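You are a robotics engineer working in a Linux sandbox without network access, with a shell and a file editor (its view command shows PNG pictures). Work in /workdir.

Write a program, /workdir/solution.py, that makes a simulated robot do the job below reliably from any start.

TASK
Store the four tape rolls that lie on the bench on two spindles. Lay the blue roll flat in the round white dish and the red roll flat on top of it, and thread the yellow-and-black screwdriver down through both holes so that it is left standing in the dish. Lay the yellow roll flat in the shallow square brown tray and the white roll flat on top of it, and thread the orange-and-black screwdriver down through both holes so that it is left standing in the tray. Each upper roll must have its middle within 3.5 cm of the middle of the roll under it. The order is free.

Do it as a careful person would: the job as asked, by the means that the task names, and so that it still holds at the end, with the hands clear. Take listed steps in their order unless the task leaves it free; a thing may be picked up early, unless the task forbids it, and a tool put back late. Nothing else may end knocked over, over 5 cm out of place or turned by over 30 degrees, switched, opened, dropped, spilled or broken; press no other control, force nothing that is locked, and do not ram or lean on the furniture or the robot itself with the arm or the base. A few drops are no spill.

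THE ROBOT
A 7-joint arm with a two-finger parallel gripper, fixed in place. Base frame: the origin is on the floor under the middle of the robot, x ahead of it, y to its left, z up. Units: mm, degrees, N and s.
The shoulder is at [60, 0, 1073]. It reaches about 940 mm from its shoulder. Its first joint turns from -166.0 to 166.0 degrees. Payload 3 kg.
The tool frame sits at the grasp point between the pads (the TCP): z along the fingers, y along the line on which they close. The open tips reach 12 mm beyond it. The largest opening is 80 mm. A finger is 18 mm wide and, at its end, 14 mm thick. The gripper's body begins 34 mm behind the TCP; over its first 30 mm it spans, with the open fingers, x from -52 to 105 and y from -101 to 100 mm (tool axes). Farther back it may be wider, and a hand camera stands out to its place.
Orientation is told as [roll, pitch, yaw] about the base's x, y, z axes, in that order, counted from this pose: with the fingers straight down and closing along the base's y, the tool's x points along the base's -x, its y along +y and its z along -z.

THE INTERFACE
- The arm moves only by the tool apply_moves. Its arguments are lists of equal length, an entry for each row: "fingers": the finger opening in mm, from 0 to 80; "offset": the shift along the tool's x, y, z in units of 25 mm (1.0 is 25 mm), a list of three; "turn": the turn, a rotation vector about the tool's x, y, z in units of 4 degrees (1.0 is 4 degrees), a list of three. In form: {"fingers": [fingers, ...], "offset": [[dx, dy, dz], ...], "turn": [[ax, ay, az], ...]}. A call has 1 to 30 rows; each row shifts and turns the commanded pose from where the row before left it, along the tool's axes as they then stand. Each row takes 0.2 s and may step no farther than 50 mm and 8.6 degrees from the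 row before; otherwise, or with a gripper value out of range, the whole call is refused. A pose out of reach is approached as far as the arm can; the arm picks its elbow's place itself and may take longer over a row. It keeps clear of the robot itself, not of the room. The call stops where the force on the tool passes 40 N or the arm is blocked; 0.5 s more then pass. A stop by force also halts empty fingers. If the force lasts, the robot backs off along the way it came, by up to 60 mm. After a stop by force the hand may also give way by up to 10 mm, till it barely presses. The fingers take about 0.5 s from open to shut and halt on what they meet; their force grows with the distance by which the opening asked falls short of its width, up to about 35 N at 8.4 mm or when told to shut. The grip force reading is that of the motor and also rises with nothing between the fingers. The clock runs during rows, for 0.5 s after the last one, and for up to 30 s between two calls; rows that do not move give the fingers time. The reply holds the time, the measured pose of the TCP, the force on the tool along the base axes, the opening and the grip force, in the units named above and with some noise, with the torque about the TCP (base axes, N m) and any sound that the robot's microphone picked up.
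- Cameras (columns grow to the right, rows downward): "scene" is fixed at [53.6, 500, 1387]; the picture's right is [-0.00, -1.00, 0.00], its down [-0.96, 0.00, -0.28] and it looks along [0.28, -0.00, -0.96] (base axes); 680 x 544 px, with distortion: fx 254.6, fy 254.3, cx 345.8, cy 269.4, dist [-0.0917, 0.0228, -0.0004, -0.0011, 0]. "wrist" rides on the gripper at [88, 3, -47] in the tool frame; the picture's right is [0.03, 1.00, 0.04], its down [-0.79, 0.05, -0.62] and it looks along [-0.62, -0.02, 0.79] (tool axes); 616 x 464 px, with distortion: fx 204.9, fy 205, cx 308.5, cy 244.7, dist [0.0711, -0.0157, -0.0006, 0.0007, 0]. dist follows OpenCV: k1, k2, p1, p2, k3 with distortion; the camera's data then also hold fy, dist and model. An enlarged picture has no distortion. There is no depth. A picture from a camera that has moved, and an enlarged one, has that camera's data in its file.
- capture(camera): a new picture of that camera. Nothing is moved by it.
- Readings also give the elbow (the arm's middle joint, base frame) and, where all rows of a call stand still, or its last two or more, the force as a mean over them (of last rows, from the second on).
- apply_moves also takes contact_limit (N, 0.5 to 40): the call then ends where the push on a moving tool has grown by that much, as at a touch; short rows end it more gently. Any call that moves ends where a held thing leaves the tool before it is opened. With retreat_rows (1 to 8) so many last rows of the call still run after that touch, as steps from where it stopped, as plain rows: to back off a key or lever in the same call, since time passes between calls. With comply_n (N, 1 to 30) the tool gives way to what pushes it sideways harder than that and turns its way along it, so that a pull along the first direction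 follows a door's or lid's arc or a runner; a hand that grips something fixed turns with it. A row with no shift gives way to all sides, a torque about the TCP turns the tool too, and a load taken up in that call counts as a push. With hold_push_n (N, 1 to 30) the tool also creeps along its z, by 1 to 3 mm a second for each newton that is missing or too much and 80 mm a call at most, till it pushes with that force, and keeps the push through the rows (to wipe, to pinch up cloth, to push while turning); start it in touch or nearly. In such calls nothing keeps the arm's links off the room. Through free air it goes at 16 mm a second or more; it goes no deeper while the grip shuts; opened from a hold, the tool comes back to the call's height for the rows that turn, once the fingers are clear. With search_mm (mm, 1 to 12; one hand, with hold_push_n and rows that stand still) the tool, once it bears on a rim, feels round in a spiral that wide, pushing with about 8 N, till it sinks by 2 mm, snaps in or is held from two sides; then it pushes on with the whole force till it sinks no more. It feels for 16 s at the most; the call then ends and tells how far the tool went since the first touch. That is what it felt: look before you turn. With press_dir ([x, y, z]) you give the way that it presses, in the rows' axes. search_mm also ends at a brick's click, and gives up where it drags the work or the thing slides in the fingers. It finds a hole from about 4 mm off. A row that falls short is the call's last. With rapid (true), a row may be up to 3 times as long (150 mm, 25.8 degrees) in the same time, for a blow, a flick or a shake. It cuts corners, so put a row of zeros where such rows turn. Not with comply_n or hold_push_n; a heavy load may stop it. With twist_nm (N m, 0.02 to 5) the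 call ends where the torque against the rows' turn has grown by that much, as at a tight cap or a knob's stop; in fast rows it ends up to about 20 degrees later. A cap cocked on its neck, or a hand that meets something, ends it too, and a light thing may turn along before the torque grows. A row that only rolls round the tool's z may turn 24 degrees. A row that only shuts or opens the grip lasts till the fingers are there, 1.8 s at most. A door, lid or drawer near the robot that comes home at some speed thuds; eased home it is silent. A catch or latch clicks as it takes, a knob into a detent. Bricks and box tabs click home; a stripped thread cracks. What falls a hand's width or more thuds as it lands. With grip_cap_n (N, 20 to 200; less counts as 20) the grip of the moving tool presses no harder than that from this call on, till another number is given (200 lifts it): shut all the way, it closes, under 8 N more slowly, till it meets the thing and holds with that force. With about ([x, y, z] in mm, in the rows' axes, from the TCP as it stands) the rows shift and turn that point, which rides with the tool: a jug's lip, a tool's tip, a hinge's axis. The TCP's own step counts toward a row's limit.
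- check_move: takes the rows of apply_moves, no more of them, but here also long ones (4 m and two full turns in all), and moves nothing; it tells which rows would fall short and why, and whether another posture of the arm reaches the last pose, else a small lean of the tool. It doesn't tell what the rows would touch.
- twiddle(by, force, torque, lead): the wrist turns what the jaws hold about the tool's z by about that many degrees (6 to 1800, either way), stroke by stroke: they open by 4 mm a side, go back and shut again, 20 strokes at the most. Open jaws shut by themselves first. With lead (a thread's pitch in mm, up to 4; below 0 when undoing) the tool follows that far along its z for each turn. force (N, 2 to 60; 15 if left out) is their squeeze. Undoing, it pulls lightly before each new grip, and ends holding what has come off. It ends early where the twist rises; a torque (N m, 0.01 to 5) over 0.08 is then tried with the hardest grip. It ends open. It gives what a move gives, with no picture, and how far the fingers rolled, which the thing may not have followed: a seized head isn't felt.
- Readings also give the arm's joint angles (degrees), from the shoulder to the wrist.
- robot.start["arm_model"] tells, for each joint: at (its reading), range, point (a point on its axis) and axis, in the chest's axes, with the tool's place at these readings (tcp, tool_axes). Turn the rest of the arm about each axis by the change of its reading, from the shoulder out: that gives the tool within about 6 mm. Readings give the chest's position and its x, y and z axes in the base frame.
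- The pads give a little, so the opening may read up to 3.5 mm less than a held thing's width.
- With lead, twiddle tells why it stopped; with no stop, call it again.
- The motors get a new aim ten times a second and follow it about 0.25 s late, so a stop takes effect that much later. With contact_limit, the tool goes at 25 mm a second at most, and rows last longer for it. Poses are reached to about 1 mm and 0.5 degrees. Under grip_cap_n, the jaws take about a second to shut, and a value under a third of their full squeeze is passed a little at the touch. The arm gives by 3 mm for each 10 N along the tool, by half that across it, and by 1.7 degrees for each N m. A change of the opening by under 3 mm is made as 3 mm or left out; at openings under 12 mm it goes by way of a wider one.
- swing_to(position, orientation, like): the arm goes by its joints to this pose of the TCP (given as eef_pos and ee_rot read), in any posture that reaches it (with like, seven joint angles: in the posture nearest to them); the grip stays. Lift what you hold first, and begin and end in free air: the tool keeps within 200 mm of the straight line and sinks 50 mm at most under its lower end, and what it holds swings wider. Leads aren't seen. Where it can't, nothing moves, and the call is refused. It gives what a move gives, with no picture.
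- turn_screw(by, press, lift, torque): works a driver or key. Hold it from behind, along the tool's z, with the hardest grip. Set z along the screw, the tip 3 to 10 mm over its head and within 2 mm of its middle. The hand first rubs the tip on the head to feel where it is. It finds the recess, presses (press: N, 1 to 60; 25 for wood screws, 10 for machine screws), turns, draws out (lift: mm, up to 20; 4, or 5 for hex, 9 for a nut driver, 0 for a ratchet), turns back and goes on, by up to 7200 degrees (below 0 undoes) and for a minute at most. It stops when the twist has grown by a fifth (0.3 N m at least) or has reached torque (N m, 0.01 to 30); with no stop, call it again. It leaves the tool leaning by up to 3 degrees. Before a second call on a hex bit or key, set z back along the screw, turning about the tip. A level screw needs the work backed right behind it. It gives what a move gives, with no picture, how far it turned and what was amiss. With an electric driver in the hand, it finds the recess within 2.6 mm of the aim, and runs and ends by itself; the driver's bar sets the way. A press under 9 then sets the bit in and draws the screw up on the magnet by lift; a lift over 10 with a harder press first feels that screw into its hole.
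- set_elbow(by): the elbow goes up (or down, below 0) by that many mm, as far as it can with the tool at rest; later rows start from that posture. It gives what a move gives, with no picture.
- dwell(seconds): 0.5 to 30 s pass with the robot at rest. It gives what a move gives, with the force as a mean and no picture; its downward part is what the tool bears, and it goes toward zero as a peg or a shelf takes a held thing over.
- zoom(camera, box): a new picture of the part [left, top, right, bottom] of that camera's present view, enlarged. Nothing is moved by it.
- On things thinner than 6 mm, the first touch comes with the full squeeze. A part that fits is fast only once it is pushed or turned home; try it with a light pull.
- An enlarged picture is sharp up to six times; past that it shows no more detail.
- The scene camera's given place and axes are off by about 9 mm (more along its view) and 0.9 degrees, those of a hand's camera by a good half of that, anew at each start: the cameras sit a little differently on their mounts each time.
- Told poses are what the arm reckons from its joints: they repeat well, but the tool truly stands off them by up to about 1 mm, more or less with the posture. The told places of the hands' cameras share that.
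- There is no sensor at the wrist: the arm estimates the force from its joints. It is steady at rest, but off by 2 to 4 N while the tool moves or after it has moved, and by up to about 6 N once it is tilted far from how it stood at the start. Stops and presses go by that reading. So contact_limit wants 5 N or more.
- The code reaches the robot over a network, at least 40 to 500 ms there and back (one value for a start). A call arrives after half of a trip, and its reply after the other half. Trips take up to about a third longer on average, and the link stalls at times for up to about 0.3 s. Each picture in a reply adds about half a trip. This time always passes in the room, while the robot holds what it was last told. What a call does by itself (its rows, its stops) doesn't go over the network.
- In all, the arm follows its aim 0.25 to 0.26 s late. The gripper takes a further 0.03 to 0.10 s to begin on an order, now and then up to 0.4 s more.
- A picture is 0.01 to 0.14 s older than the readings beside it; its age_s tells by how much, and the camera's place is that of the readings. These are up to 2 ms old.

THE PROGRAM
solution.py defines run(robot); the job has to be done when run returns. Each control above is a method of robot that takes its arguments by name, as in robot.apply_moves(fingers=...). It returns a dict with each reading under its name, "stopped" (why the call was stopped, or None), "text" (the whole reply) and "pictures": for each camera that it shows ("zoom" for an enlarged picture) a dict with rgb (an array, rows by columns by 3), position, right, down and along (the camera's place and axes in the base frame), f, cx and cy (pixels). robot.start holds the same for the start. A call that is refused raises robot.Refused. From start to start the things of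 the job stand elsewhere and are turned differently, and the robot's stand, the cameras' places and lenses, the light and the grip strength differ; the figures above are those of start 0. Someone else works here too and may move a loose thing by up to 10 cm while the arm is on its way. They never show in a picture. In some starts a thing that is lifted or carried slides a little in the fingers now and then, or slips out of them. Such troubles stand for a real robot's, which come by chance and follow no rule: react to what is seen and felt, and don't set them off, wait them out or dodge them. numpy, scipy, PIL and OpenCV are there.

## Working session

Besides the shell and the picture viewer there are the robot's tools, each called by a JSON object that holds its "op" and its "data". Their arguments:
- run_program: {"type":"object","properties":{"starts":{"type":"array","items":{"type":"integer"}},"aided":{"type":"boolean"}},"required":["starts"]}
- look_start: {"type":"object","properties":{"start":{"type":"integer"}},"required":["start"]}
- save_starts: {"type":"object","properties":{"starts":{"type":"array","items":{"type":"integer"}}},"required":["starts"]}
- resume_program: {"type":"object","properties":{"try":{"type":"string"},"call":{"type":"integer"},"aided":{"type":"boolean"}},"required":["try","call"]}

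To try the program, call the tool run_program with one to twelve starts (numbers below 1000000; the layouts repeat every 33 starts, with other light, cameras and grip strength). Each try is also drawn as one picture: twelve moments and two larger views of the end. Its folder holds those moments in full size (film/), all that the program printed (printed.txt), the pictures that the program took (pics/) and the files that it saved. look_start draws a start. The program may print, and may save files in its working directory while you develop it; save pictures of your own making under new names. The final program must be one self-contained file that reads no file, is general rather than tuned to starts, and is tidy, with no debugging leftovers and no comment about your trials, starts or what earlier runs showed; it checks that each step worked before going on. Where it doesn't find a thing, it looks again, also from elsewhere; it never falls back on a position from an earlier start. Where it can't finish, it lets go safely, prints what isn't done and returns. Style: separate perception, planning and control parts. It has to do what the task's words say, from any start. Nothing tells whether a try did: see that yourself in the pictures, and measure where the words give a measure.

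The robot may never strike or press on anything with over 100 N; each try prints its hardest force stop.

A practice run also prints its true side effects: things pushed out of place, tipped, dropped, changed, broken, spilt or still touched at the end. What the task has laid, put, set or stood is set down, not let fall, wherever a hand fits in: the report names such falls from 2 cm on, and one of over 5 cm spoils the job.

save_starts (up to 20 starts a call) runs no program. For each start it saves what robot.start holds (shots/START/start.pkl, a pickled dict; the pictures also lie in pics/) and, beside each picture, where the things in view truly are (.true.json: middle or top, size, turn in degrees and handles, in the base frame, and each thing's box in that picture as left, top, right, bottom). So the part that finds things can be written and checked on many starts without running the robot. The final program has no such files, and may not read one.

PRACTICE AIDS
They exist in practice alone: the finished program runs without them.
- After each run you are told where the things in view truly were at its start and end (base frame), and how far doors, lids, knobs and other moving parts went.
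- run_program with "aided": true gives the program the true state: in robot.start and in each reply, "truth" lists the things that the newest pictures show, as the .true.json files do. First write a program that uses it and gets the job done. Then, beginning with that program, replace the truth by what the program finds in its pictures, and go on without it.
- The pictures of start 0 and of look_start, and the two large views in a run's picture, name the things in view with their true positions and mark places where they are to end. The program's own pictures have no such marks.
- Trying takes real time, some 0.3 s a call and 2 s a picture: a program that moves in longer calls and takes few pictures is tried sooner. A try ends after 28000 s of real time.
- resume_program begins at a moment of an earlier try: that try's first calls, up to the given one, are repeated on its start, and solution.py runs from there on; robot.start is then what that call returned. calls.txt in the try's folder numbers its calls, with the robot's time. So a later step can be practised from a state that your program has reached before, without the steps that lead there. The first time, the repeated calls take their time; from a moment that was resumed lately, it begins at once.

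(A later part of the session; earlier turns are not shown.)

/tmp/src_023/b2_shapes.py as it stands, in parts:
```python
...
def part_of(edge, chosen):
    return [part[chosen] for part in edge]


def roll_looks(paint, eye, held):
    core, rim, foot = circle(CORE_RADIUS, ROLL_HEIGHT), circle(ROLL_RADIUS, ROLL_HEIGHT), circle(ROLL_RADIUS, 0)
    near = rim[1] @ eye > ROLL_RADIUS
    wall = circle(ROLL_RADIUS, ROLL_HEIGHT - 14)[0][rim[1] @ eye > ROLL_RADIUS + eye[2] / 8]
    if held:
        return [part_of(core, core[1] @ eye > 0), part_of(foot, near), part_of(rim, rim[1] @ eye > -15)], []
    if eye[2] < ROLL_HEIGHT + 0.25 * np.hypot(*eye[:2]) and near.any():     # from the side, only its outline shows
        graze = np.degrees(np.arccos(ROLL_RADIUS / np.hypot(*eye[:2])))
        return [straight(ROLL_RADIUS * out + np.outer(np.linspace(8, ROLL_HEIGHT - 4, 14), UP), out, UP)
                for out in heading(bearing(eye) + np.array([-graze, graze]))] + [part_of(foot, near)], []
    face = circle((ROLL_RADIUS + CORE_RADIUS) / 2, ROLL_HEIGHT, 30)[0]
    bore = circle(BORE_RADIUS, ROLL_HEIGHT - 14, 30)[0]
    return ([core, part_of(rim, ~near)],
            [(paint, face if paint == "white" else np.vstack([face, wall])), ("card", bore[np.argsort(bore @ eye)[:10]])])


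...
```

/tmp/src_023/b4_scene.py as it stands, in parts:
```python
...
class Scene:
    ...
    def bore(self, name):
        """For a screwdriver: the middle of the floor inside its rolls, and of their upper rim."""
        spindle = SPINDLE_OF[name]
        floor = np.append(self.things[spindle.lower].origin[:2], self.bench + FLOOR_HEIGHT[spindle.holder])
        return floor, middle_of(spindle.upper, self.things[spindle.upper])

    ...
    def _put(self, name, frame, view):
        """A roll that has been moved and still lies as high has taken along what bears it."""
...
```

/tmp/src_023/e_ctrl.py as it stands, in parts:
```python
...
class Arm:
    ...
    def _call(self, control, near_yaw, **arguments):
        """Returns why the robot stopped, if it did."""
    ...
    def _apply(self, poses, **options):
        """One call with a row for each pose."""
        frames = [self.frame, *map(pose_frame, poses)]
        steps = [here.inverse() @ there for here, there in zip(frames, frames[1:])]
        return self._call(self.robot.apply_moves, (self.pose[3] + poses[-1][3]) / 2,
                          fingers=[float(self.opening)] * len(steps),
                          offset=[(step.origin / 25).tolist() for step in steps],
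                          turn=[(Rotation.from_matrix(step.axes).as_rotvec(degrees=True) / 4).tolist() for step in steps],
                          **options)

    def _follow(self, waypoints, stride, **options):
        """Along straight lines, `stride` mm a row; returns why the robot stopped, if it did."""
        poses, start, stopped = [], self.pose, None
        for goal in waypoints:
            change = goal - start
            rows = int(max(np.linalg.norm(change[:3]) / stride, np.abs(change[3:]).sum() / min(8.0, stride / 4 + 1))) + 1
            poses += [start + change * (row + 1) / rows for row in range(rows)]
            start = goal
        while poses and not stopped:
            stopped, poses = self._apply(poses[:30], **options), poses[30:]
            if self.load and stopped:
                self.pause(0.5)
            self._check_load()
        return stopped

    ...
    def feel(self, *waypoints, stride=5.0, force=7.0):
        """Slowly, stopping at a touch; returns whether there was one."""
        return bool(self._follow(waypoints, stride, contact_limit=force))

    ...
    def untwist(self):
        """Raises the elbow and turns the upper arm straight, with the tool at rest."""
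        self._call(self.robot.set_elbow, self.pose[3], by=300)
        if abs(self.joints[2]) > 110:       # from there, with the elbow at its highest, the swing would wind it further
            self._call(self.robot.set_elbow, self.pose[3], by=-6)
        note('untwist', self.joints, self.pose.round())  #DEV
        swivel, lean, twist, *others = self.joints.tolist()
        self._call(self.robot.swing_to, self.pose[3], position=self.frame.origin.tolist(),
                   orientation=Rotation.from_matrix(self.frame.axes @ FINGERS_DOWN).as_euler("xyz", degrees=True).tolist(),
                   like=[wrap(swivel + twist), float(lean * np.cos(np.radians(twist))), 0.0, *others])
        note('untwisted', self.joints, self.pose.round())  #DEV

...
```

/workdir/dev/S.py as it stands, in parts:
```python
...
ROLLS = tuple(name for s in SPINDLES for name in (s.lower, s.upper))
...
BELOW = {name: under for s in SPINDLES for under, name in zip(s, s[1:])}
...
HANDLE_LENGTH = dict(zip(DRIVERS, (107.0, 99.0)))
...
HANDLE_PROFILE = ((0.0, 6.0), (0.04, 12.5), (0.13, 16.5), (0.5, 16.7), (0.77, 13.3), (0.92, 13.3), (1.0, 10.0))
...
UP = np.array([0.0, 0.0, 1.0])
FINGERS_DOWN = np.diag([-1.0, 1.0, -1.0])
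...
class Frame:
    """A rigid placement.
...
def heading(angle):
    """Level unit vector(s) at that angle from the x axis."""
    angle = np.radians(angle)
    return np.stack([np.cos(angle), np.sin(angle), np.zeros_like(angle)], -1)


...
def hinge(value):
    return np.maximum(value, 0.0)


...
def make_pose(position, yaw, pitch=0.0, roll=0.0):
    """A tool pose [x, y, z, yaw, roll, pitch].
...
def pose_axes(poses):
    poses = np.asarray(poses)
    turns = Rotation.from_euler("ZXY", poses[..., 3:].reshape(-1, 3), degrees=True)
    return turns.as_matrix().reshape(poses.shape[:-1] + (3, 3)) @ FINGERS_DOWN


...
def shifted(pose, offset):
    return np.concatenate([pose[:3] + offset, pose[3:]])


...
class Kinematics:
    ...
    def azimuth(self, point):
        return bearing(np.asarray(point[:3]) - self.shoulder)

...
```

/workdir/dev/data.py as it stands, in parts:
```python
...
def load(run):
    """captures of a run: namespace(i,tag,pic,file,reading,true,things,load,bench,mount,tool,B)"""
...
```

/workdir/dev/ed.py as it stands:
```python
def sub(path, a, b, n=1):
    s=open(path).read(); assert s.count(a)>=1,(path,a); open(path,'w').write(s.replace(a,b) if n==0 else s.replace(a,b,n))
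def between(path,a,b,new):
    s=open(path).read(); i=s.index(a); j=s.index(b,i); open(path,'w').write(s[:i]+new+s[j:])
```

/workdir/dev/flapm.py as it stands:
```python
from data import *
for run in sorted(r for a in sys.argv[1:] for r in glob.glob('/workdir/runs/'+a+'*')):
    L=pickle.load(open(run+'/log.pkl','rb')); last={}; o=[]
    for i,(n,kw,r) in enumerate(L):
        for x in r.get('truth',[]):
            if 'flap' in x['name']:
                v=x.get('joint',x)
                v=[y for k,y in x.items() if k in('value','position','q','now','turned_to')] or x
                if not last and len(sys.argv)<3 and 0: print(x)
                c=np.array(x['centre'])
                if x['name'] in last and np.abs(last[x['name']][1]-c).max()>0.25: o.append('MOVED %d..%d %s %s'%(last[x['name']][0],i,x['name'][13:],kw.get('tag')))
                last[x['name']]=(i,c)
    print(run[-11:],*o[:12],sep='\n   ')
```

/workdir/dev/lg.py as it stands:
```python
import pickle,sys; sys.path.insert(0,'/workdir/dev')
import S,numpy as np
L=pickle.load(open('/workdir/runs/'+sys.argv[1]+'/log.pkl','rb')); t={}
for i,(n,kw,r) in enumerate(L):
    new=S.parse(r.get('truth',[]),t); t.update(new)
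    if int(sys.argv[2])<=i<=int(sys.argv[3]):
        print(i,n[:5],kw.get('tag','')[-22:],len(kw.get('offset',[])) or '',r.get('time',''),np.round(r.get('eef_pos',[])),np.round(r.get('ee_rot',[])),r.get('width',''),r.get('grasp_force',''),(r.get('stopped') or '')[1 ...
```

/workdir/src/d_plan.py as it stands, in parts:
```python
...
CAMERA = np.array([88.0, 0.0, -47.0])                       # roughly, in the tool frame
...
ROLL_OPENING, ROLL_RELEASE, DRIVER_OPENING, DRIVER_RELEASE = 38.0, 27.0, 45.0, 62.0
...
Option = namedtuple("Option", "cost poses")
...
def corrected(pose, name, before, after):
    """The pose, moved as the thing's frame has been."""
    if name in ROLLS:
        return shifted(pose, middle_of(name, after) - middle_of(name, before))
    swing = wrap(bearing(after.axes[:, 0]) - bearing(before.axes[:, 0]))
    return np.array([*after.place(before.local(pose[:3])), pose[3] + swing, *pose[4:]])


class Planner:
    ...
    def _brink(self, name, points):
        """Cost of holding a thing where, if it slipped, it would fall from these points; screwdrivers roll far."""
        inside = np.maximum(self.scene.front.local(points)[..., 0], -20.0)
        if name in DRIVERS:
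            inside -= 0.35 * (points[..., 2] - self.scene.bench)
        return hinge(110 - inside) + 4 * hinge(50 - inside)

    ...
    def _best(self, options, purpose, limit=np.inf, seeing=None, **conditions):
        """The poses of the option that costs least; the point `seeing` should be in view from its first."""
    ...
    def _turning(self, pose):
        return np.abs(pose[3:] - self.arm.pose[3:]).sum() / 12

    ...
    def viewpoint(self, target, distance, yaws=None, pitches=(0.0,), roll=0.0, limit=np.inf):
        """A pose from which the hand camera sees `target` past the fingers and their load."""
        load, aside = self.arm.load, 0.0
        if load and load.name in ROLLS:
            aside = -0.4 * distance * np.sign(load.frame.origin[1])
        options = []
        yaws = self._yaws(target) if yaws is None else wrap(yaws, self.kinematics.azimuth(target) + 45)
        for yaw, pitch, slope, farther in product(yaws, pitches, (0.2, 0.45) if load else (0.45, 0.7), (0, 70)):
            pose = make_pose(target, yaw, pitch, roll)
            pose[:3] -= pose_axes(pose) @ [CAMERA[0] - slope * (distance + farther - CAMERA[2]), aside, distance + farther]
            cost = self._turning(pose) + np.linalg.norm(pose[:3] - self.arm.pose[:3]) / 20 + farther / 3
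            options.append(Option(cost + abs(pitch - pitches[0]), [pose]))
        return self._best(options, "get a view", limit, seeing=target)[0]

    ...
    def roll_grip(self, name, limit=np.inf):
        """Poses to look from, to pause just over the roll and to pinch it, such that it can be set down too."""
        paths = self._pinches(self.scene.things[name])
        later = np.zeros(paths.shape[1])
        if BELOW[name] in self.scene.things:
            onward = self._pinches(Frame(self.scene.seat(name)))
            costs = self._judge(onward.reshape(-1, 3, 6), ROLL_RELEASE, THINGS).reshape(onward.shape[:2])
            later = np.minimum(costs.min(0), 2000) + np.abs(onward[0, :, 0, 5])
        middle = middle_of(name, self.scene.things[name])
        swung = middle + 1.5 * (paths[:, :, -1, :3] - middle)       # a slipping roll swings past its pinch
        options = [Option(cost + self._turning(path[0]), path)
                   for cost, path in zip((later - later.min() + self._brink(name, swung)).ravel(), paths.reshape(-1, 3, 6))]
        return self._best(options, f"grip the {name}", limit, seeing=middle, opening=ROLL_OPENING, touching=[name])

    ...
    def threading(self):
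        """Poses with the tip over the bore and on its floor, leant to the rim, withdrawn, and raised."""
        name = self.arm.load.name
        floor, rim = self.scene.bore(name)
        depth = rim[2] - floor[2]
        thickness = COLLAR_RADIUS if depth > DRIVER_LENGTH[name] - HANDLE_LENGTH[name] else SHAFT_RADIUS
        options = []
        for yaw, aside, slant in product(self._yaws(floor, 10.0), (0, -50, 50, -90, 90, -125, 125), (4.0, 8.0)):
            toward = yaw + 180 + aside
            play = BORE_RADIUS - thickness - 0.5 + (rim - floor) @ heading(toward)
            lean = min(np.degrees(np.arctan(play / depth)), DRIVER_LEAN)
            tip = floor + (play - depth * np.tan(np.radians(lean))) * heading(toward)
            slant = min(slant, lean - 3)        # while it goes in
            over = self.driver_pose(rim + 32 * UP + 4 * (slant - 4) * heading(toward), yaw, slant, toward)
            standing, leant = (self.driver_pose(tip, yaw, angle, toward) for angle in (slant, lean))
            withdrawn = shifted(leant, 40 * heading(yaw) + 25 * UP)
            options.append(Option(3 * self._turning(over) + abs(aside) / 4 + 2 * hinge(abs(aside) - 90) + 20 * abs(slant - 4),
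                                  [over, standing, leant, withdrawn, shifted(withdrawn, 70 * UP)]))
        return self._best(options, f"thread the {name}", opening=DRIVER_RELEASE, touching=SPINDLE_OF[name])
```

{"op": "run_program", "data": {"starts": [41,74,49,40,140,173,82,68], "aided": true}}

```text
start 41: the program ran to its end; ended at 365 s after 188 calls; force stops 0; side effects: none; picture: runs/025_start41/film.png
truly, at the start (base frame, mm): parcel tape roll middle [593.0, 248.0, 845.0], turned -67.0 degrees; trinket dish middle [660.0, 409.0, 833.0], turned 52.0 degrees; parcel tape roll middle [801.0, 113.0, 845.0], turned -84.0 degrees; flat screwdriver middle [241.0, 684.0, 837.0], turned -145.0 degrees; trinket dish top [660.0, 409.0, 829.0], turned 52.0 degrees; parcel tape roll middle [281.0, 574.0, 845.0], turned 132.0 degrees; brown tray top [455.0, 481.0, 825.0], turned 47.0 degrees; parcel tape roll middle [813.0, 387.0, 845.0], turned -113.0 degrees; cross screwdriver middle [110.0, 798.0, 837.0], turned 46.0 degrees
truly, at the end (base frame, mm): parcel tape roll middle [659.0, 410.0, 869.0], turned 56.0 degrees; trinket dish middle [660.0, 410.0, 833.0], turned 52.0 degrees; parcel tape roll middle [659.0, 409.0, 917.0], turned -112.0 degrees; flat screwdriver middle [658.0, 388.0, 935.0], turned 99.0 degrees; parcel tape roll middle [455.0, 481.0, 849.0], turned 162.0 degrees; brown tray top [455.0, 481.0, 825.0], turned 47.0 degrees; parcel tape roll middle [457.0, 480.0, 897.0], turned -118.0 degrees; cross screwdriver middle [486.0, 475.0, 926.0], turned 174.0 degrees; tray middle [455.0, 481.0, 836.0], turned 47.0 degrees; order carton left flap middle [667.0, 581.0, 980.0], turned to 114.9 degrees (shut 0.0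, open 170.0)
truly, parts that move: order carton front flap turns from 0 (shut) to 170 (open) degrees: 156.5 at the start, 156.5 to 156.5 on the way, 156.5 at the end; order carton left flap turns from 0 (shut) to 170 (open) degrees: 114.9 at the start, 114.9 to 114.9 on the way, 114.9 at the end; order carton back flap turns from 0 (shut) to 170 (open) degrees: 113 at the start, 113 to 113 on the way, 113 at the end; postal scale tare button slides from 0 (shut) to 3 (open) mm: -0 at the start, -0 to -0 on the way, -0 at the end; postal scale power switch turns from -10 (shut) to 10 (open) degrees: -10 at the start, -10 to -10 on the way, -10 at the end; barcode scanner power switch turns from -10 (shut) to 10 (open) degrees: -10 at the start, -10 to -10 on the way, -10 at the end; order carton right flap turns from 0 (shut) to 170 (open) degrees: 118.8 at the start, 118.8 to 118.8 on the way, 118.8 at the end
Both spindles are complete.

start 74: the program ran to its end; ended at 428 s after 204 calls; force stops 0; side effects: none; picture: runs/025_start74/film.png
truly, at the start (base frame, mm): parcel tape roll middle [593.0, 248.0, 836.0], turned -67.0 degrees; trinket dish middle [660.0, 409.0, 824.0], turned 52.0 degrees; parcel tape roll middle [801.0, 113.0, 836.0], turned -84.0 degrees; flat screwdriver middle [241.0, 684.0, 827.0], turned -145.0 degrees; trinket dish top [660.0, 409.0, 820.0], turned 52.0 degrees; parcel tape roll middle [281.0, 574.0, 836.0], turned 132.0 degrees; brown tray top [455.0, 481.0, 815.0], turned 47.0 degrees; parcel tape roll middle [813.0, 387.0, 836.0], turned -113.0 degrees; cross screwdriver middle [110.0, 798.0, 827.0], turned 46.0 degrees
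truly, at the end (base frame, mm): parcel tape roll middle [659.0, 409.0, 860.0], turned -91.0 degrees; trinket dish middle [660.0, 410.0, 824.0], turned 52.0 degrees; parcel tape roll middle [659.0, 408.0, 908.0], turned 79.0 degrees; flat screwdriver middle [641.0, 393.0, 924.0], turned 29.0 degrees; parcel tape roll middle [456.0, 481.0, 840.0], turned -64.0 degrees; parcel tape roll middle [457.0, 481.0, 888.0], turned -177.0 degrees; cross screwdriver middle [496.0, 484.0, 912.0], turned -168.0 degrees; order carton front flap middle [792.0, 442.0, 965.0], turned to 137.9 degrees (shut 0.0, open 170.0)
truly, parts that move: order carton left flap turns from 0 (shut) to 170 (open) degrees: 165.4 at the start, 165.4 to 165.4 on the way, 165.4 at the end; order carton front flap turns from 0 (shut) to 170 (open) degrees: 137.9 at the start, 137.9 to 137.9 on the way, 137.9 at the end; order carton back flap turns from 0 (shut) to 170 (open) degrees: 115.2 at the start, 115.2 to 115.2 on the way, 115.2 at the end; order carton right flap turns from 0 (shut) to 170 (open) degrees: 124.5 at the start, 124.5 to 124.5 on the way, 124.5 at the end; postal scale power switch turns from -10 (shut) to 10 (open) degrees: -10 at the start, -10 to -10 on the way, -10 at the end; postal scale tare button slides from 0 (shut) to 3 (open) mm: -0 at the start, -0 to -0 on the way, -0 at the end; barcode scanner power switch turns from -10 (shut) to 10 (open) degrees: -10 at the start, -10 to -10 on the way, -10 at the end
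Setback: the orange screwdriver has slipped out of the fingers.
Both spindles are complete.

start 49: the program ran to its end; ended at 284 s after 158 calls; force stops 0; side effects: none; picture: runs/025_start49/film.png
truly, at the start (base frame, mm): parcel tape roll middle [583.0, 299.0, 843.0], turned -122.0 degrees; trinket dish middle [541.0, 474.0, 831.0], turned 48.0 degrees; parcel tape roll middle [756.0, 187.0, 843.0], turned -117.0 degrees; flat screwdriver middle [165.0, 692.0, 835.0], turned -126.0 degrees; trinket dish top [541.0, 474.0, 827.0], turned 48.0 degrees; parcel tape roll middle [214.0, 571.0, 843.0], turned -36.0 degrees; brown tray top [384.0, 538.0, 823.0], turned -128.0 degrees; parcel tape roll middle [693.0, 375.0, 843.0], turned -168.0 degrees; cross screwdriver middle [16.0, 746.0, 835.0], turned -174.0 degrees; tray middle [384.0, 538.0, 834.0], turned -128.0 degrees; order carton front flap middle [710.0, 492.0, 960.0], turned to 159.7 degrees (shut 0.0, open 170.0)
truly, at the end (base frame, mm): parcel tape roll middle [541.0, 475.0, 867.0], turned -3.0 degrees; trinket dish middle [541.0, 474.0, 831.0], turned 48.0 degrees; parcel tape roll middle [542.0, 475.0, 915.0], turned -12.0 degrees; flat screwdriver middle [543.0, 453.0, 933.0], turned 110.0 degrees; parcel tape roll middle [385.0, 540.0, 847.0], turned -33.0 degrees; brown tray top [384.0, 539.0, 823.0], turned -128.0 degrees; parcel tape roll middle [385.0, 540.0, 895.0], turned -168.0 degrees; cross screwdriver middle [413.0, 524.0, 922.0], turned 142.0 degrees; tray middle [384.0, 539.0, 834.0], turned -128.0 degrees; order carton front flap middle [710.0, 492.0, 960.0], turned to 159.7 degrees (shut 0.0, open 170.0); order carton left flap middle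 [621.0, 664.0, 978.0], turned to 117.6 degrees (shut 0.0, open 170.0)
truly, parts that move: order carton front flap turns from 0 (shut) to 170 (open) degrees: 159.7 at the start, 159.7 to 159.7 on the way, 159.7 at the end; order carton left flap turns from 0 (shut) to 170 (open) degrees: 117.6 at the start, 117.6 to 117.6 on the way, 117.6 at the end; order carton right flap turns from 0 (shut) to 170 (open) degrees: 134.4 at the start, 134.4 to 134.4 on the way, 134.4 at the end; postal scale tare button slides from 0 (shut) to 3 (open) mm: -0 at the start, -0 to -0 on the way, -0 at the end; postal scale power switch turns from -10 (shut) to 10 (open) degrees: -10 at the start, -10 to -10 on the way, -10 at the end; barcode scanner power switch turns from -10 (shut) to 10 (open) degrees: -10 at the start, -10 to -10 on the way, -10 at the end; order carton back flap turns from 0 (shut) to 170 (open) degrees: 112.6 at the start, 112.6 to 112.6 on the way, 112.6 at the end
Both spindles are complete.

start 40: the program ran to its end; ended at 355 s after 187 calls; force stops 0; side effects: none; picture: runs/025_start40/film.png
truly, at the start (base frame, mm): parcel tape roll middle [636.0, 263.0, 853.0], turned -147.0 degrees; trinket dish middle [671.0, 455.0, 841.0], turned 164.0 degrees; parcel tape roll middle [828.0, 143.0, 853.0], turned 117.0 degrees; flat screwdriver middle [255.0, 728.0, 844.0], turned -155.0 degrees; trinket dish top [671.0, 455.0, 837.0], turned 164.0 degrees; parcel tape roll middle [315.0, 627.0, 853.0], turned -129.0 degrees; brown tray top [479.0, 564.0, 832.0], turned -128.0 degrees; parcel tape roll middle [794.0, 393.0, 853.0], turned 63.0 degrees; cross screwdriver middle [140.0, 887.0, 844.0], turned 141.0 degrees
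truly, at the end (base frame, mm): parcel tape roll middle [671.0, 455.0, 877.0], turned 138.0 degrees; trinket dish middle [671.0, 455.0, 841.0], turned 164.0 degrees; parcel tape roll middle [671.0, 456.0, 925.0], turned 137.0 degrees; flat screwdriver middle [671.0, 433.0, 942.0], turned 108.0 degrees; parcel tape roll middle [479.0, 565.0, 857.0], turned -159.0 degrees; parcel tape roll middle [480.0, 565.0, 905.0], turned 59.0 degrees; cross screwdriver middle [503.0, 544.0, 933.0], turned 140.0 degrees; tray middle [479.0, 564.0, 844.0], turned -128.0 degrees
truly, parts that move: order carton left flap turns from 0 (shut) to 170 (open) degrees: 158.7 at the start, 158.7 to 158.7 on the way, 158.7 at the end; order carton front flap turns from 0 (shut) to 170 (open) degrees: 150.1 at the start, 150.1 to 150.1 on the way, 150.1 at the end; order carton back flap turns from 0 (shut) to 170 (open) degrees: 155.9 at the start, 155.9 to 155.9 on the way, 155.9 at the end; barcode scanner power switch turns from -10 (shut) to 10 (open) degrees: -10 at the start, -10 to -10 on the way, -10 at the end; postal scale tare button slides from 0 (shut) to 3 (open) mm: -0 at the start, -0 to -0 on the way, -0 at the end; postal scale power switch turns from -10 (shut) to 10 (open) degrees: -10 at the start, -10 to -10 on the way, -10 at the end; order carton right flap turns from 0 (shut) to 170 (open) degrees: 123.8 at the start, 123.8 to 123.8 on the way, 123.8 at the end
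Both spindles are complete.

start 140: the program ran to its end; ended at 347 s after 177 calls; force stops 0; side effects: none; picture: runs/025_start140/film.png
truly, at the start (base frame, mm): parcel tape roll middle [593.0, 248.0, 848.0], turned -67.0 degrees; trinket dish middle [660.0, 409.0, 836.0], turned 52.0 degrees; parcel tape roll middle [801.0, 113.0, 848.0], turned -84.0 degrees; flat screwdriver middle [241.0, 684.0, 840.0], turned -145.0 degrees; trinket dish top [660.0, 409.0, 832.0], turned 52.0 degrees; parcel tape roll middle [281.0, 574.0, 848.0], turned 132.0 degrees; brown tray top [455.0, 481.0, 828.0], turned 47.0 degrees; parcel tape roll middle [813.0, 387.0, 848.0], turned -113.0 degrees; cross screwdriver middle [110.0, 798.0, 840.0], turned 46.0 degrees; tray middle [455.0, 481.0, 839.0], turned 47.0 degrees
truly, at the end (base frame, mm): parcel tape roll middle [659.0, 410.0, 872.0], turned 32.0 degrees; trinket dish middle [659.0, 410.0, 836.0], turned 51.0 degrees; parcel tape roll middle [660.0, 409.0, 920.0], turned -122.0 degrees; flat screwdriver middle [661.0, 387.0, 938.0], turned 107.0 degrees; parcel tape roll middle [455.0, 482.0, 852.0], turned 160.0 degrees; brown tray top [455.0, 481.0, 828.0], turned 47.0 degrees; parcel tape roll middle [456.0, 482.0, 900.0], turned -68.0 degrees; cross screwdriver middle [486.0, 476.0, 929.0], turned 172.0 degrees; order carton left flap middle [652.0, 584.0, 972.0], turned to 141.7 degrees (shut 0.0, open 170.0); tray middle [455.0, 481.0, 839.0], turned 47.0 degrees; order carton front flap middle [791.0, 435.0, 966.0], turned to 157.0 degrees (shut 0.0, open 170.0)
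truly, parts that move: order carton left flap turns from 0 (shut) to 170 (open) degrees: 141.7 at the start, 141.7 to 141.7 on the way, 141.7 at the end; order carton front flap turns from 0 (shut) to 170 (open) degrees: 157 at the start, 157 to 157 on the way, 157 at the end; order carton right flap turns from 0 (shut) to 170 (open) degrees: 160.3 at the start, 160.3 to 160.3 on the way, 160.3 at the end; postal scale tare button slides from 0 (shut) to 3 (open) mm: -0 at the start, -0 to -0 on the way, -0 at the end; postal scale power switch turns from -10 (shut) to 10 (open) degrees: -10 at the start, -10 to -10 on the way, -10 at the end; barcode scanner power switch turns from -10 (shut) to 10 (open) degrees: -10 at the start, -10 to -10 on the way, -10 at the end; order carton back flap turns from 0 (shut) to 170 (open) degrees: 163.6 at the start, 163.6 to 163.6 on the way, 163.6 at the end
Both spindles are complete.

start 173: the program ran to its end; ended at 332 s after 167 calls; force stops 0; side effects: none; picture: runs/025_start173/film.png
truly, at the start (base frame, mm): parcel tape roll middle [593.0, 248.0, 837.0], turned -67.0 degrees; trinket dish middle [660.0, 409.0, 825.0], turned 52.0 degrees; parcel tape roll middle [801.0, 112.0, 837.0], turned -84.0 degrees; flat screwdriver middle [241.0, 683.0, 829.0], turned -145.0 degrees; trinket dish top [660.0, 409.0, 821.0], turned 52.0 degrees; parcel tape roll middle [281.0, 573.0, 837.0], turned 132.0 degrees; brown tray top [455.0, 481.0, 817.0], turned 47.0 degrees; parcel tape roll middle [813.0, 386.0, 837.0], turned -113.0 degrees; cross screwdriver middle [110.0, 798.0, 829.0], turned 46.0 degrees; tray middle [455.0, 481.0, 828.0], turned 47.0 degrees
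truly, at the end (base frame, mm): parcel tape roll middle [659.0, 409.0, 861.0], turned 58.0 degrees; trinket dish middle [660.0, 409.0, 825.0], turned 52.0 degrees; parcel tape roll middle [660.0, 408.0, 909.0], turned 18.0 degrees; flat screwdriver middle [661.0, 386.0, 927.0], turned 107.0 degrees; parcel tape roll middle [455.0, 481.0, 841.0], turned 104.0 degrees; parcel tape roll middle [455.0, 481.0, 889.0], turned -157.0 degrees; cross screwdriver middle [484.0, 476.0, 918.0], turned 170.0 degrees; order carton left flap middle [664.0, 581.0, 971.0], turned to 119.1 degrees (shut 0.0, open 170.0); tray middle [455.0, 481.0, 828.0], turned 47.0 degrees; order carton front flap middle [794.0, 451.0, 974.0], turned to 121.2 degrees (shut 0.0, open 170.0)
truly, parts that move: order carton left flap turns from 0 (shut) to 170 (open) degrees: 119.1 at the start, 119.1 to 119.1 on the way, 119.1 at the end; order carton front flap turns from 0 (shut) to 170 (open) degrees: 121.2 at the start, 121.2 to 121.2 on the way, 121.2 at the end; order carton right flap turns from 0 (shut) to 170 (open) degrees: 129.3 at the start, 129.3 to 129.3 on the way, 129.3 at the end; order carton back flap turns from 0 (shut) to 170 (open) degrees: 145.8 at the start, 145.8 to 145.8 on the way, 145.8 at the end; postal scale tare button slides from 0 (shut) to 3 (open) mm: -0 at the start, -0 to -0 on the way, -0 at the end; postal scale power switch turns from -10 (shut) to 10 (open) degrees: -10 at the start, -10 to -10 on the way, -10 at the end; barcode scanner power switch turns from -10 (shut) to 10 (open) degrees: -10 at the start, -10 to -10 on the way, -10 at the end
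Both spindles are complete.

start 82: the program ran to its end; ended at 363 s after 176 calls; force stops 0; side effects: none; picture: runs/025_start82/film.png
truly, at the start (base frame, mm): parcel tape roll middle [583.0, 299.0, 841.0], turned -122.0 degrees; trinket dish middle [541.0, 474.0, 829.0], turned 48.0 degrees; parcel tape roll middle [756.0, 187.0, 841.0], turned -117.0 degrees; flat screwdriver middle [165.0, 692.0, 832.0], turned -126.0 degrees; trinket dish top [541.0, 474.0, 825.0], turned 48.0 degrees; parcel tape roll middle [214.0, 571.0, 841.0], turned -36.0 degrees; brown tray top [384.0, 538.0, 820.0], turned -128.0 degrees; parcel tape roll middle [693.0, 375.0, 841.0], turned -168.0 degrees; cross screwdriver middle [16.0, 746.0, 832.0], turned -174.0 degrees; tray middle [384.0, 538.0, 832.0], turned -128.0 degrees; order carton front flap middle [718.0, 510.0, 979.0], turned to 117.6 degrees (shut 0.0, open 170.0)
truly, at the end (base frame, mm): parcel tape roll middle [540.0, 473.0, 865.0], turned -102.0 degrees; trinket dish middle [541.0, 474.0, 829.0], turned 48.0 degrees; parcel tape roll middle [541.0, 473.0, 913.0], turned -137.0 degrees; flat screwdriver middle [552.0, 456.0, 931.0], turned 138.0 degrees; parcel tape roll middle [384.0, 539.0, 845.0], turned -55.0 degrees; brown tray top [384.0, 538.0, 820.0], turned -128.0 degrees; parcel tape roll middle [385.0, 538.0, 893.0], turned -165.0 degrees; cross screwdriver middle [412.0, 522.0, 921.0], turned 151.0 degrees; order carton front flap middle [718.0, 510.0, 979.0], turned to 117.6 degrees (shut 0.0, open 170.0); tray middle [384.0, 538.0, 832.0], turned -128.0 degrees; order carton left flap middle [609.0, 668.0, 966.0], turned to 139.0 degrees (shut 0.0, open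 170.0)
truly, parts that move: order carton front flap turns from 0 (shut) to 170 (open) degrees: 117.6 at the start, 117.6 to 117.6 on the way, 117.6 at the end; order carton left flap turns from 0 (shut) to 170 (open) degrees: 139 at the start, 139 to 139 on the way, 139 at the end; order carton right flap turns from 0 (shut) to 170 (open) degrees: 156.8 at the start, 156.8 to 156.8 on the way, 156.8 at the end; barcode scanner power switch turns from -10 (shut) to 10 (open) degrees: -10 at the start, -10 to -10 on the way, -10 at the end; postal scale tare button slides from 0 (shut) to 3 (open) mm: -0 at the start, -0 to -0 on the way, -0 at the end; postal scale power switch turns from -10 (shut) to 10 (open) degrees: -10 at the start, -10 to -10 on the way, -10 at the end; order carton back flap turns from 0 (shut) to 170 (open) degrees: 163 at the start, 163 to 163 on the way, 163 at the end
Both spindles are complete.

start 68: the program ran to its end; ended at 367 s after 197 calls; force stops 0; side effects: none; picture: runs/025_start68/film.png
truly, at the start (base frame, mm): parcel tape roll middle [608.0, 259.0, 852.0], turned 35.0 degrees; trinket dish middle [640.0, 454.0, 840.0], turned 82.0 degrees; parcel tape roll middle [791.0, 117.0, 852.0], turned -127.0 degrees; flat screwdriver middle [261.0, 716.0, 843.0], turned -137.0 degrees; trinket dish top [640.0, 454.0, 836.0], turned 82.0 degrees; parcel tape roll middle [347.0, 619.0, 852.0], turned 112.0 degrees; brown tray top [491.0, 539.0, 831.0], turned -124.0 degrees; parcel tape roll middle [773.0, 365.0, 852.0], turned 123.0 degrees; cross screwdriver middle [186.0, 891.0, 843.0], turned 146.0 degrees; tray middle [491.0, 539.0, 843.0], turned -124.0 degrees
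truly, at the end (base frame, mm): parcel tape roll middle [640.0, 453.0, 876.0], turned 71.0 degrees; trinket dish middle [640.0, 454.0, 840.0], turned 82.0 degrees; parcel tape roll middle [640.0, 452.0, 924.0], turned -94.0 degrees; flat screwdriver middle [633.0, 431.0, 941.0], turned 90.0 degrees; parcel tape roll middle [491.0, 539.0, 856.0], turned 68.0 degrees; parcel tape roll middle [491.0, 539.0, 904.0], turned 103.0 degrees; cross screwdriver middle [518.0, 522.0, 931.0], turned 149.0 degrees; order carton front flap middle [754.0, 463.0, 966.0], turned to 163.0 degrees (shut 0.0, open 170.0); tray middle [491.0, 539.0, 843.0], turned -124.0 degrees
truly, parts that move: order carton front flap turns from 0 (shut) to 170 (open) degrees: 163 at the start, 163 to 163 on the way, 163 at the end; order carton left flap turns from 0 (shut) to 170 (open) degrees: 123.8 at the start, 123.8 to 123.8 on the way, 123.8 at the end; barcode scanner power switch turns from -10 (shut) to 10 (open) degrees: -10 at the start, -10 to -10 on the way, -10 at the end; order carton right flap turns from 0 (shut) to 170 (open) degrees: 117.1 at the start, 117.1 to 117.1 on the way, 117.1 at the end; postal scale tare button slides from 0 (shut) to 3 (open) mm: -0 at the start, -0 to -0 on the way, -0 at the end; postal scale power switch turns from -10 (shut) to 10 (open) degrees: -10 at the start, -10 to -10 on the way, -10 at the end; order carton back flap turns from 0 (shut) to 170 (open) degrees: 128.8 at the start, 128.8 to 128.8 on the way, 128.8 at the end
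Both spindles are complete.
```

```bash
cd /workdir; cp -r src /tmp/src_025; dev/py dev/sm.py 025 | cut -c1-170 | grep -v "COST\|_tug/feel"; dev/py dev/flapm.py 025 | grep MOVED; grep -n "orange" runs/025_start74/dev.txt | tail -14 | cut -c1-170; ls runs/025_start74/film
```

```text
025_start40 calls 187 marks 21 dB 0.9 off [0, 1, 1, 1] tilt 89 73
     157 stopped _pick_up_driver/_fetch/_set_down/feel/_call stopped in row 6: the force on the tool changed by as 
     NONE 113:blue 117:blue
025_start41 calls 188 marks 18 dB 2.8 off [1, 1, 0, 2] tilt 88 74
     ERR 43:blue=11
025_start49 calls 158 marks 23 dB 0.6 off [1, 1, 1, 0] tilt 87 69
025_start68 calls 197 marks 23 dB 0.1 off [1, 1, 0, 0] tilt 88 69
     163 stopped _pick_up_driver/_fetch/_set_down/feel/_call stopped in row 6: the force on the tool changed by as 
     ERR 50:blue=86 51:blue=86 53:blue=86 55:blue=86 92:white=21 94:white=20 99:white=66 100:white=66 102:white=65 104:white=66
025_start74 calls 204 marks 21 dB 0.8 off [1, 1, 1, 1] tilt 96 104
     173 stopped _pick_up_driver/_pick_up/feel/_call stopped in row 16: the held thing left the tool; the commanded
     174 SLIP the orange screwdriver has slipped out of the fingers
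     ERR 162:sy=6 163:sy=7
025_start82 calls 176 marks 24 dB 0.7 off [1, 1, 1, 1] tilt 81 73
     ERR 137:so=5
025_start140 calls 177 marks 20 dB 1.8 off [0, 1, 1, 1] tilt 88 74
025_start173 calls 167 marks 20 dB 1.0 off [1, 1, 0, 0] tilt 88 73
188:178  seen orange screwdriver 0.79 1.00 [ 87. 690. 829.] err [ 0.3 -1.1 -0.7] tip [-0.2  0.7 14.5]
189:180  again orange screwdriver 0.76 1.0 0.3 best 0.75 1.00
190:180  seen orange screwdriver 0.75 1.00 [ 87. 690. 829.] err [ 0.6 -1.2 -0.7] tip [ 0.2  0.5 14.5]
191:184  butt orange screwdriver 0.46 0.5
192:184  plan thread the orange screwdriver cost 150 ok 174/476 [ 463.  479. 1074.  180.   -0.   76.] cpu 52
195:186  butt orange screwdriver 0.71 0.7
198:186  plan thread the orange screwdriver cost 115 ok 172/476 [ 464.  479. 1074.  180.   -0.   76.] cpu 54
200:188  butt orange screwdriver 0.64 0.3
206:197  again orange screwdriver 0.51 1.0 6.6 best 0.84 1.00
207:197  seen orange screwdriver 0.84 1.00 [ 526.  495. 1005.] err [ 1.5  1.9 -3.8] tip [-15.8 -14.1   3.2]
208:198  again orange screwdriver 0.62 1.0 0.3 best 0.83 1.00
209:198  seen orange screwdriver 0.83 1.00 [ 526.  492. 1007.] err [ 1.1  0.5 -2.6] tip [-15.   -9.3   3.2]
213:200  again orange screwdriver 0.64 1.0 0.6 best 0.84 1.00
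214:200  seen orange screwdriver 0.84 1.00 [ 526.  492. 1007.] err [ 1.5  0.7 -2.7] tip [-14.8  -9.    3.2]
00_0s.png
01_19s.png
02_46s.png
03_77s.png
04_103s.png
05_122s.png
06_157s.png
07_186s.png
08_249s.png
09_300s.png
10_376s.png
11_428s.png
```

```bash
cd /workdir && dev/py dev/lg.py 025_start74 186 204 so | cut -c1-190; cat > /tmp/t.py <<'EOF'
from data import *
E=[e for e in load('/workdir/runs/025_start74') if e.i>=196]
cv2.imwrite('view/s.png',np.vstack([np.hstack([cv2.imread(e.file) for e in E[:2]]),np.hstack([cv2.imread(e.file) for e in E[2:4]])]))
EOF
dev/py /tmp/t.py
```

```text
186 captu _thread   [] []    (285, 650, 987, 135, 126) 
187 apply _thread/_call 14 388.5 [ 467.  480. 1110.] [ -4.  86. 176.] 32.8 24.9  (470, 481, 1044, 17, 89) 
188 captu _thread   [] []    (470, 481, 1044, 18, 89) 
189 apply _thread/feel/_call 23 394.1 [476. 479. 997.] [   3.   86. -177.] 32.8 24.7  (479, 479, 931, -21, 89) 
190 apply _thread/feel/_call 16 397.2 [476. 480. 984.] [ -2.  86. 178.] 32.8 25.2 row 12: the force on the tool chan (479, 480, 918, 9, 89) 
191 dwell _thread/feel/_call  398.4 [476. 480. 984.] [ -2.  86. 178.] 32.8 25.1  (479, 480, 918, 10, 89) 
192 apply _thread/_call 8 400.8 [504. 479. 980.] [ -1.  76. 179.] 32.8 25.4  (495, 479, 915, 179, 100) 
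193 apply ead/_let_go/grip/_call 3 402.5 [504. 479. 980.] [ -1.  76. 179.] 43.8 0.0  (496, 482, 915, -172, 100) 
194 apply _thread/grip/_call 3 404.0 [504. 479. 980.] [ -1.  76. 179.] 61.8 0.2  (496, 484, 912, -168, 104) 
195 apply _thread/_call 9 406.5 [ 464.  480. 1072.] [ -1.  76. 179.] 61.8 0.0  (496, 484, 912, -168, 104) 
196 apply _thread/_inspect/_call 25 412.3 [ 491.  427. 1119.] [  0. -15.  79.] 0.0 19.6  (496, 484, 912, -168, 104) 
197 captu _thread/_inspect   [] []    (496, 484, 912, -168, 104) 
198 captu _thread/_inspect   [] []    (496, 484, 912, -168, 104) 
199 apply pection/_inspect/_call 1 416.3 [ 494.  433. 1113.] [ -0. -15.  78.] 0.0 18.8  (496, 484, 912, -168, 104) 
200 captu er_inspection/_inspect   [] []    (496, 484, 912, -168, 104) 
201 apply pection/_inspect/_call 9 420.5 [ 677.  350. 1129.] [ -0. -15. 142.] 0.0 19.9  (496, 484, 912, -168, 104) 
202 captu er_inspection/_inspect   [] []    (496, 484, 912, -168, 104) 
203 captu er_inspection/_inspect   [] []    (496, 484, 912, -168, 104) 
204 apply _stand_back/_call 16 427.6 [ 499.  251. 1213.] [-0. -3. 30.] 0.0 19.2  (496, 484, 912, -168, 104) 
```

View /workdir/view/s.png

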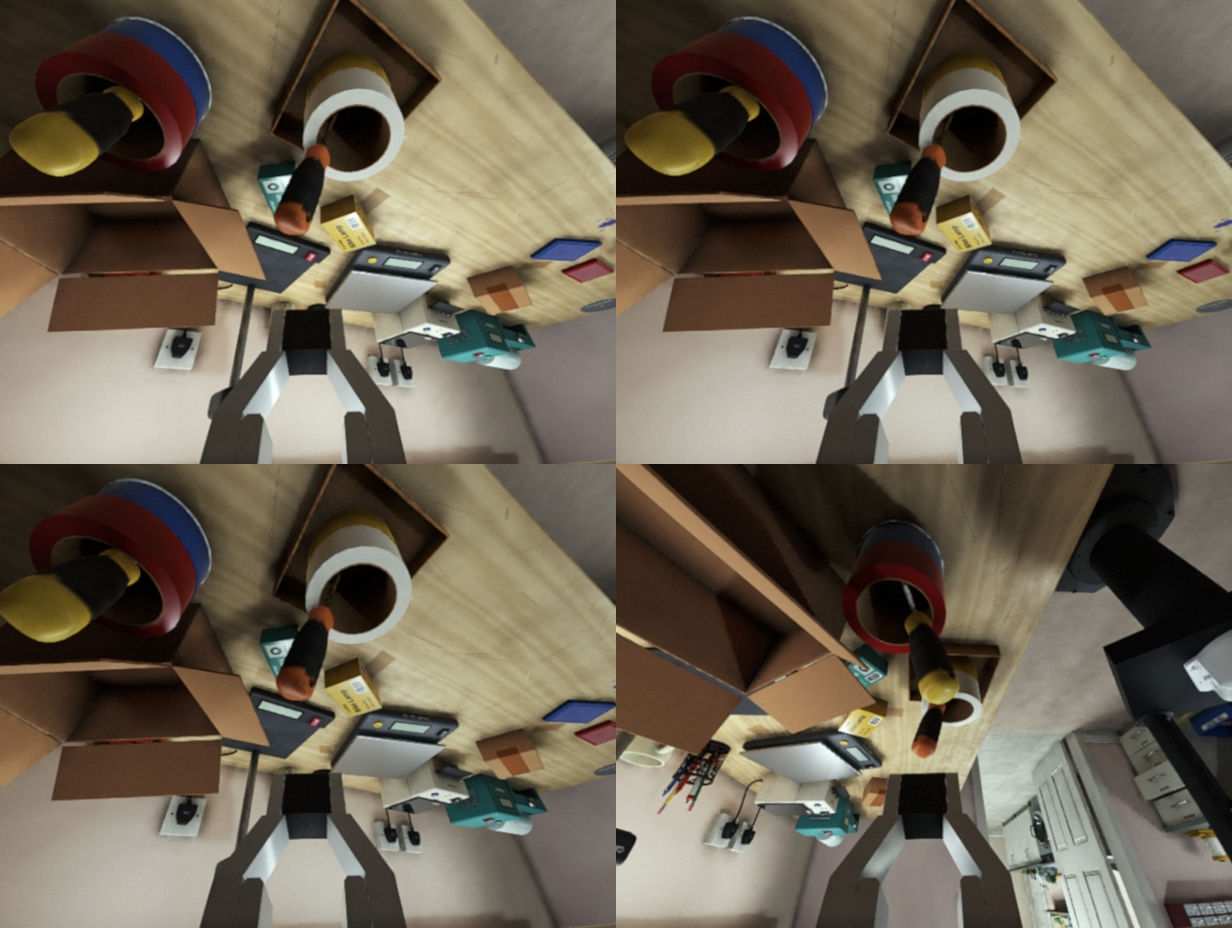

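```bash
cd /workdir && grep -n '.\{121,\}' src/*.py | grep -v '#DEV'
```

```text
src/b2_shapes.py:61:            [(paint, face if paint == "white" else np.vstack([face, wall])), ("card", bore[np.argsort(bore @ eye)[:10]])])
src/b4_scene.py:41:        rings = [circle(radius + margin, share * HANDLE_LENGTH[name], 12)[0][:, ::-1] for share, radius in HANDLE_PROFILE]
src/b4_scene.py:270:                self._put(BELOW[name], Frame((frame.origin - before.origin) * [1, 1, 0]) @ self.things[BELOW[name]], view)
src/d_plan.py:29:    return (16.0, ROLL_OPENING) if name in ROLLS else (5.5, 17.0) if station > HANDLE_LENGTH[name] else (31.0, DRIVER_OPENING)
src/d_plan.py:227:            pose[:3] -= pose_axes(pose) @ [CAMERA[0] - slope * (distance + farther - CAMERA[2]), aside, distance + farther]
src/d_plan.py:257:                   for cost, path in zip((later - later.min() + self._brink(name, swung)).ravel(), paths.reshape(-1, 3, 6))]
src/d_plan.py:425:            options.append(Option(3 * self._turning(over) + abs(aside) / 4 + 2 * hinge(abs(aside) - 90) + 20 * abs(slant - 4),
src/e_ctrl.py:49:                          turn=[(Rotation.from_matrix(step.axes).as_rotvec(degrees=True) / 4).tolist() for step in steps],
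src/e_ctrl.py:57:            rows = int(max(np.linalg.norm(change[:3]) / stride, np.abs(change[3:]).sum() / min(8.0, stride / 4 + 1))) + 1
src/e_ctrl.py:99:                   orientation=Rotation.from_matrix(self.frame.axes @ FINGERS_DOWN).as_euler("xyz", degrees=True).tolist(),
src/e_ctrl.py:110:        screens = [[(x, y, z) for y in (-100, 100) for x, z in ((-52, -36), (-18, -33), (18, -35), (30, -50), (-52, -50))]]
src/f_job.py:194:            self.arm.feel(shifted(self.arm.pose, 50 * UP - 10 * heading(self.observer.azimuth(self.arm.pose))), force=10)
```

```bash
cd /workdir && cat > /tmp/e.py <<'EOF'
from ed import *
sub('src/b2_shapes.py','''    return ([core, part_of(rim, ~near)],
            [(paint, face if paint == "white" else np.vstack([face, wall])), ("card", bore[np.argsort(bore @ eye)[:10]])])''','''    return [core, part_of(rim, ~near)], [(paint, face if paint == "white" else np.vstack([face, wall])),
                                         ("card", bore[np.argsort(bore @ eye)[:10]])]''')
sub('src/b4_scene.py','''[0][:, ::-1] for share, radius in HANDLE_PROFILE]''','''[0][:, ::-1]
                 for share, radius in HANDLE_PROFILE]''')
sub('src/b4_scene.py','''                self._put(BELOW[name], Frame((frame.origin - before.origin) * [1, 1, 0]) @ self.things[BELOW[name]], view)''','''                shift = Frame((frame.origin - before.origin) * [1, 1, 0])
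                self._put(BELOW[name], shift @ self.things[BELOW[name]], view)''')
sub('src/d_plan.py','''    return (16.0, ROLL_OPENING) if name in ROLLS else (5.5, 17.0) if station > HANDLE_LENGTH[name] else (31.0, DRIVER_OPENING)''','''    if name in ROLLS:
        return 16.0, ROLL_OPENING
    return (5.5, 17.0) if station > HANDLE_LENGTH[name] else (31.0, DRIVER_OPENING)''')
sub('src/d_plan.py','''            pose = make_pose(target, yaw, pitch, roll)
            pose[:3] -= pose_axes(pose) @ [CAMERA[0] - slope * (distance + farther - CAMERA[2]), aside, distance + farther]''','''            pose, ahead = make_pose(target, yaw, pitch, roll), distance + farther
            pose[:3] -= pose_axes(pose) @ [CAMERA[0] - slope * (ahead - CAMERA[2]), aside, ahead]''')
sub('src/d_plan.py','''        options = [Option(cost + self._turning(path[0]), path)
                   for cost, path in zip((later - later.min() + self._brink(name, swung)).ravel(), paths.reshape(-1, 3, 6))]''','''        costs = later - later.min() + self._brink(name, swung)
        options = [Option(cost + self._turning(path[0]), path)
                   for cost, path in zip(costs.ravel(), paths.reshape(-1, 3, 6))]''')
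between('src/d_plan.py','            options.append(Option(3 * self._turning(over)','        return self._best(options, f"thread','''            cost = 3 * self._turning(over) + abs(aside) / 4 + 2 * hinge(abs(aside) - 90) + 20 * abs(slant - 4)
            options.append(Option(cost, [over, standing, leant, withdrawn, shifted(withdrawn, 70 * UP)]))
''')
sub('src/e_ctrl.py','''        return self._call(self.robot.apply_moves,''','''        turns = Rotation.from_matrix([step.axes for step in steps]).as_rotvec(degrees=True)
        return self._call(self.robot.apply_moves,''')
sub('src/e_ctrl.py','''                          turn=[(Rotation.from_matrix(step.axes).as_rotvec(degrees=True) / 4).tolist() for step in steps],
                          **options)''','''                          turn=(turns / 4).tolist(), **options)''')
sub('src/e_ctrl.py','''            rows = int(max(np.linalg.norm(change[:3]) / stride, np.abs(change[3:]).sum() / min(8.0, stride / 4 + 1))) + 1''','''            rows = int(max(np.linalg.norm(change[:3]) / stride, np.abs(change[3:]).sum() / row_turn)) + 1''')
sub('src/e_ctrl.py','''        poses, start, stopped = [], self.pose, None
''','''        poses, start, stopped = [], self.pose, None
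        row_turn = min(8.0, stride / 4 + 1)
''')
between('src/e_ctrl.py','        self._call(self.robot.swing_to','                   like=','''        orientation = Rotation.from_matrix(self.frame.axes @ FINGERS_DOWN).as_euler("xyz", degrees=True).tolist()
        self._call(self.robot.swing_to, self.pose[3], position=self.frame.origin.tolist(), orientation=orientation,
''')
sub('src/e_ctrl.py','''        screens = [[(x, y, z) for y in (-100, 100) for x, z in''','''        screens = [[(x, y, z) for y in (-100, 100)
                    for x, z in''')
sub('src/f_job.py','''            self.arm.feel(shifted(self.arm.pose, 50 * UP - 10 * heading(self.observer.azimuth(self.arm.pose))), force=10)''','''            outward = heading(self.observer.azimuth(self.arm.pose))
            self.arm.feel(shifted(self.arm.pose, 50 * UP - 10 * outward), force=10)''')
EOF
dev/py /tmp/e.py && sh dev/final.sh && sh dev/build.sh
```

```text
1833 solution.py
```

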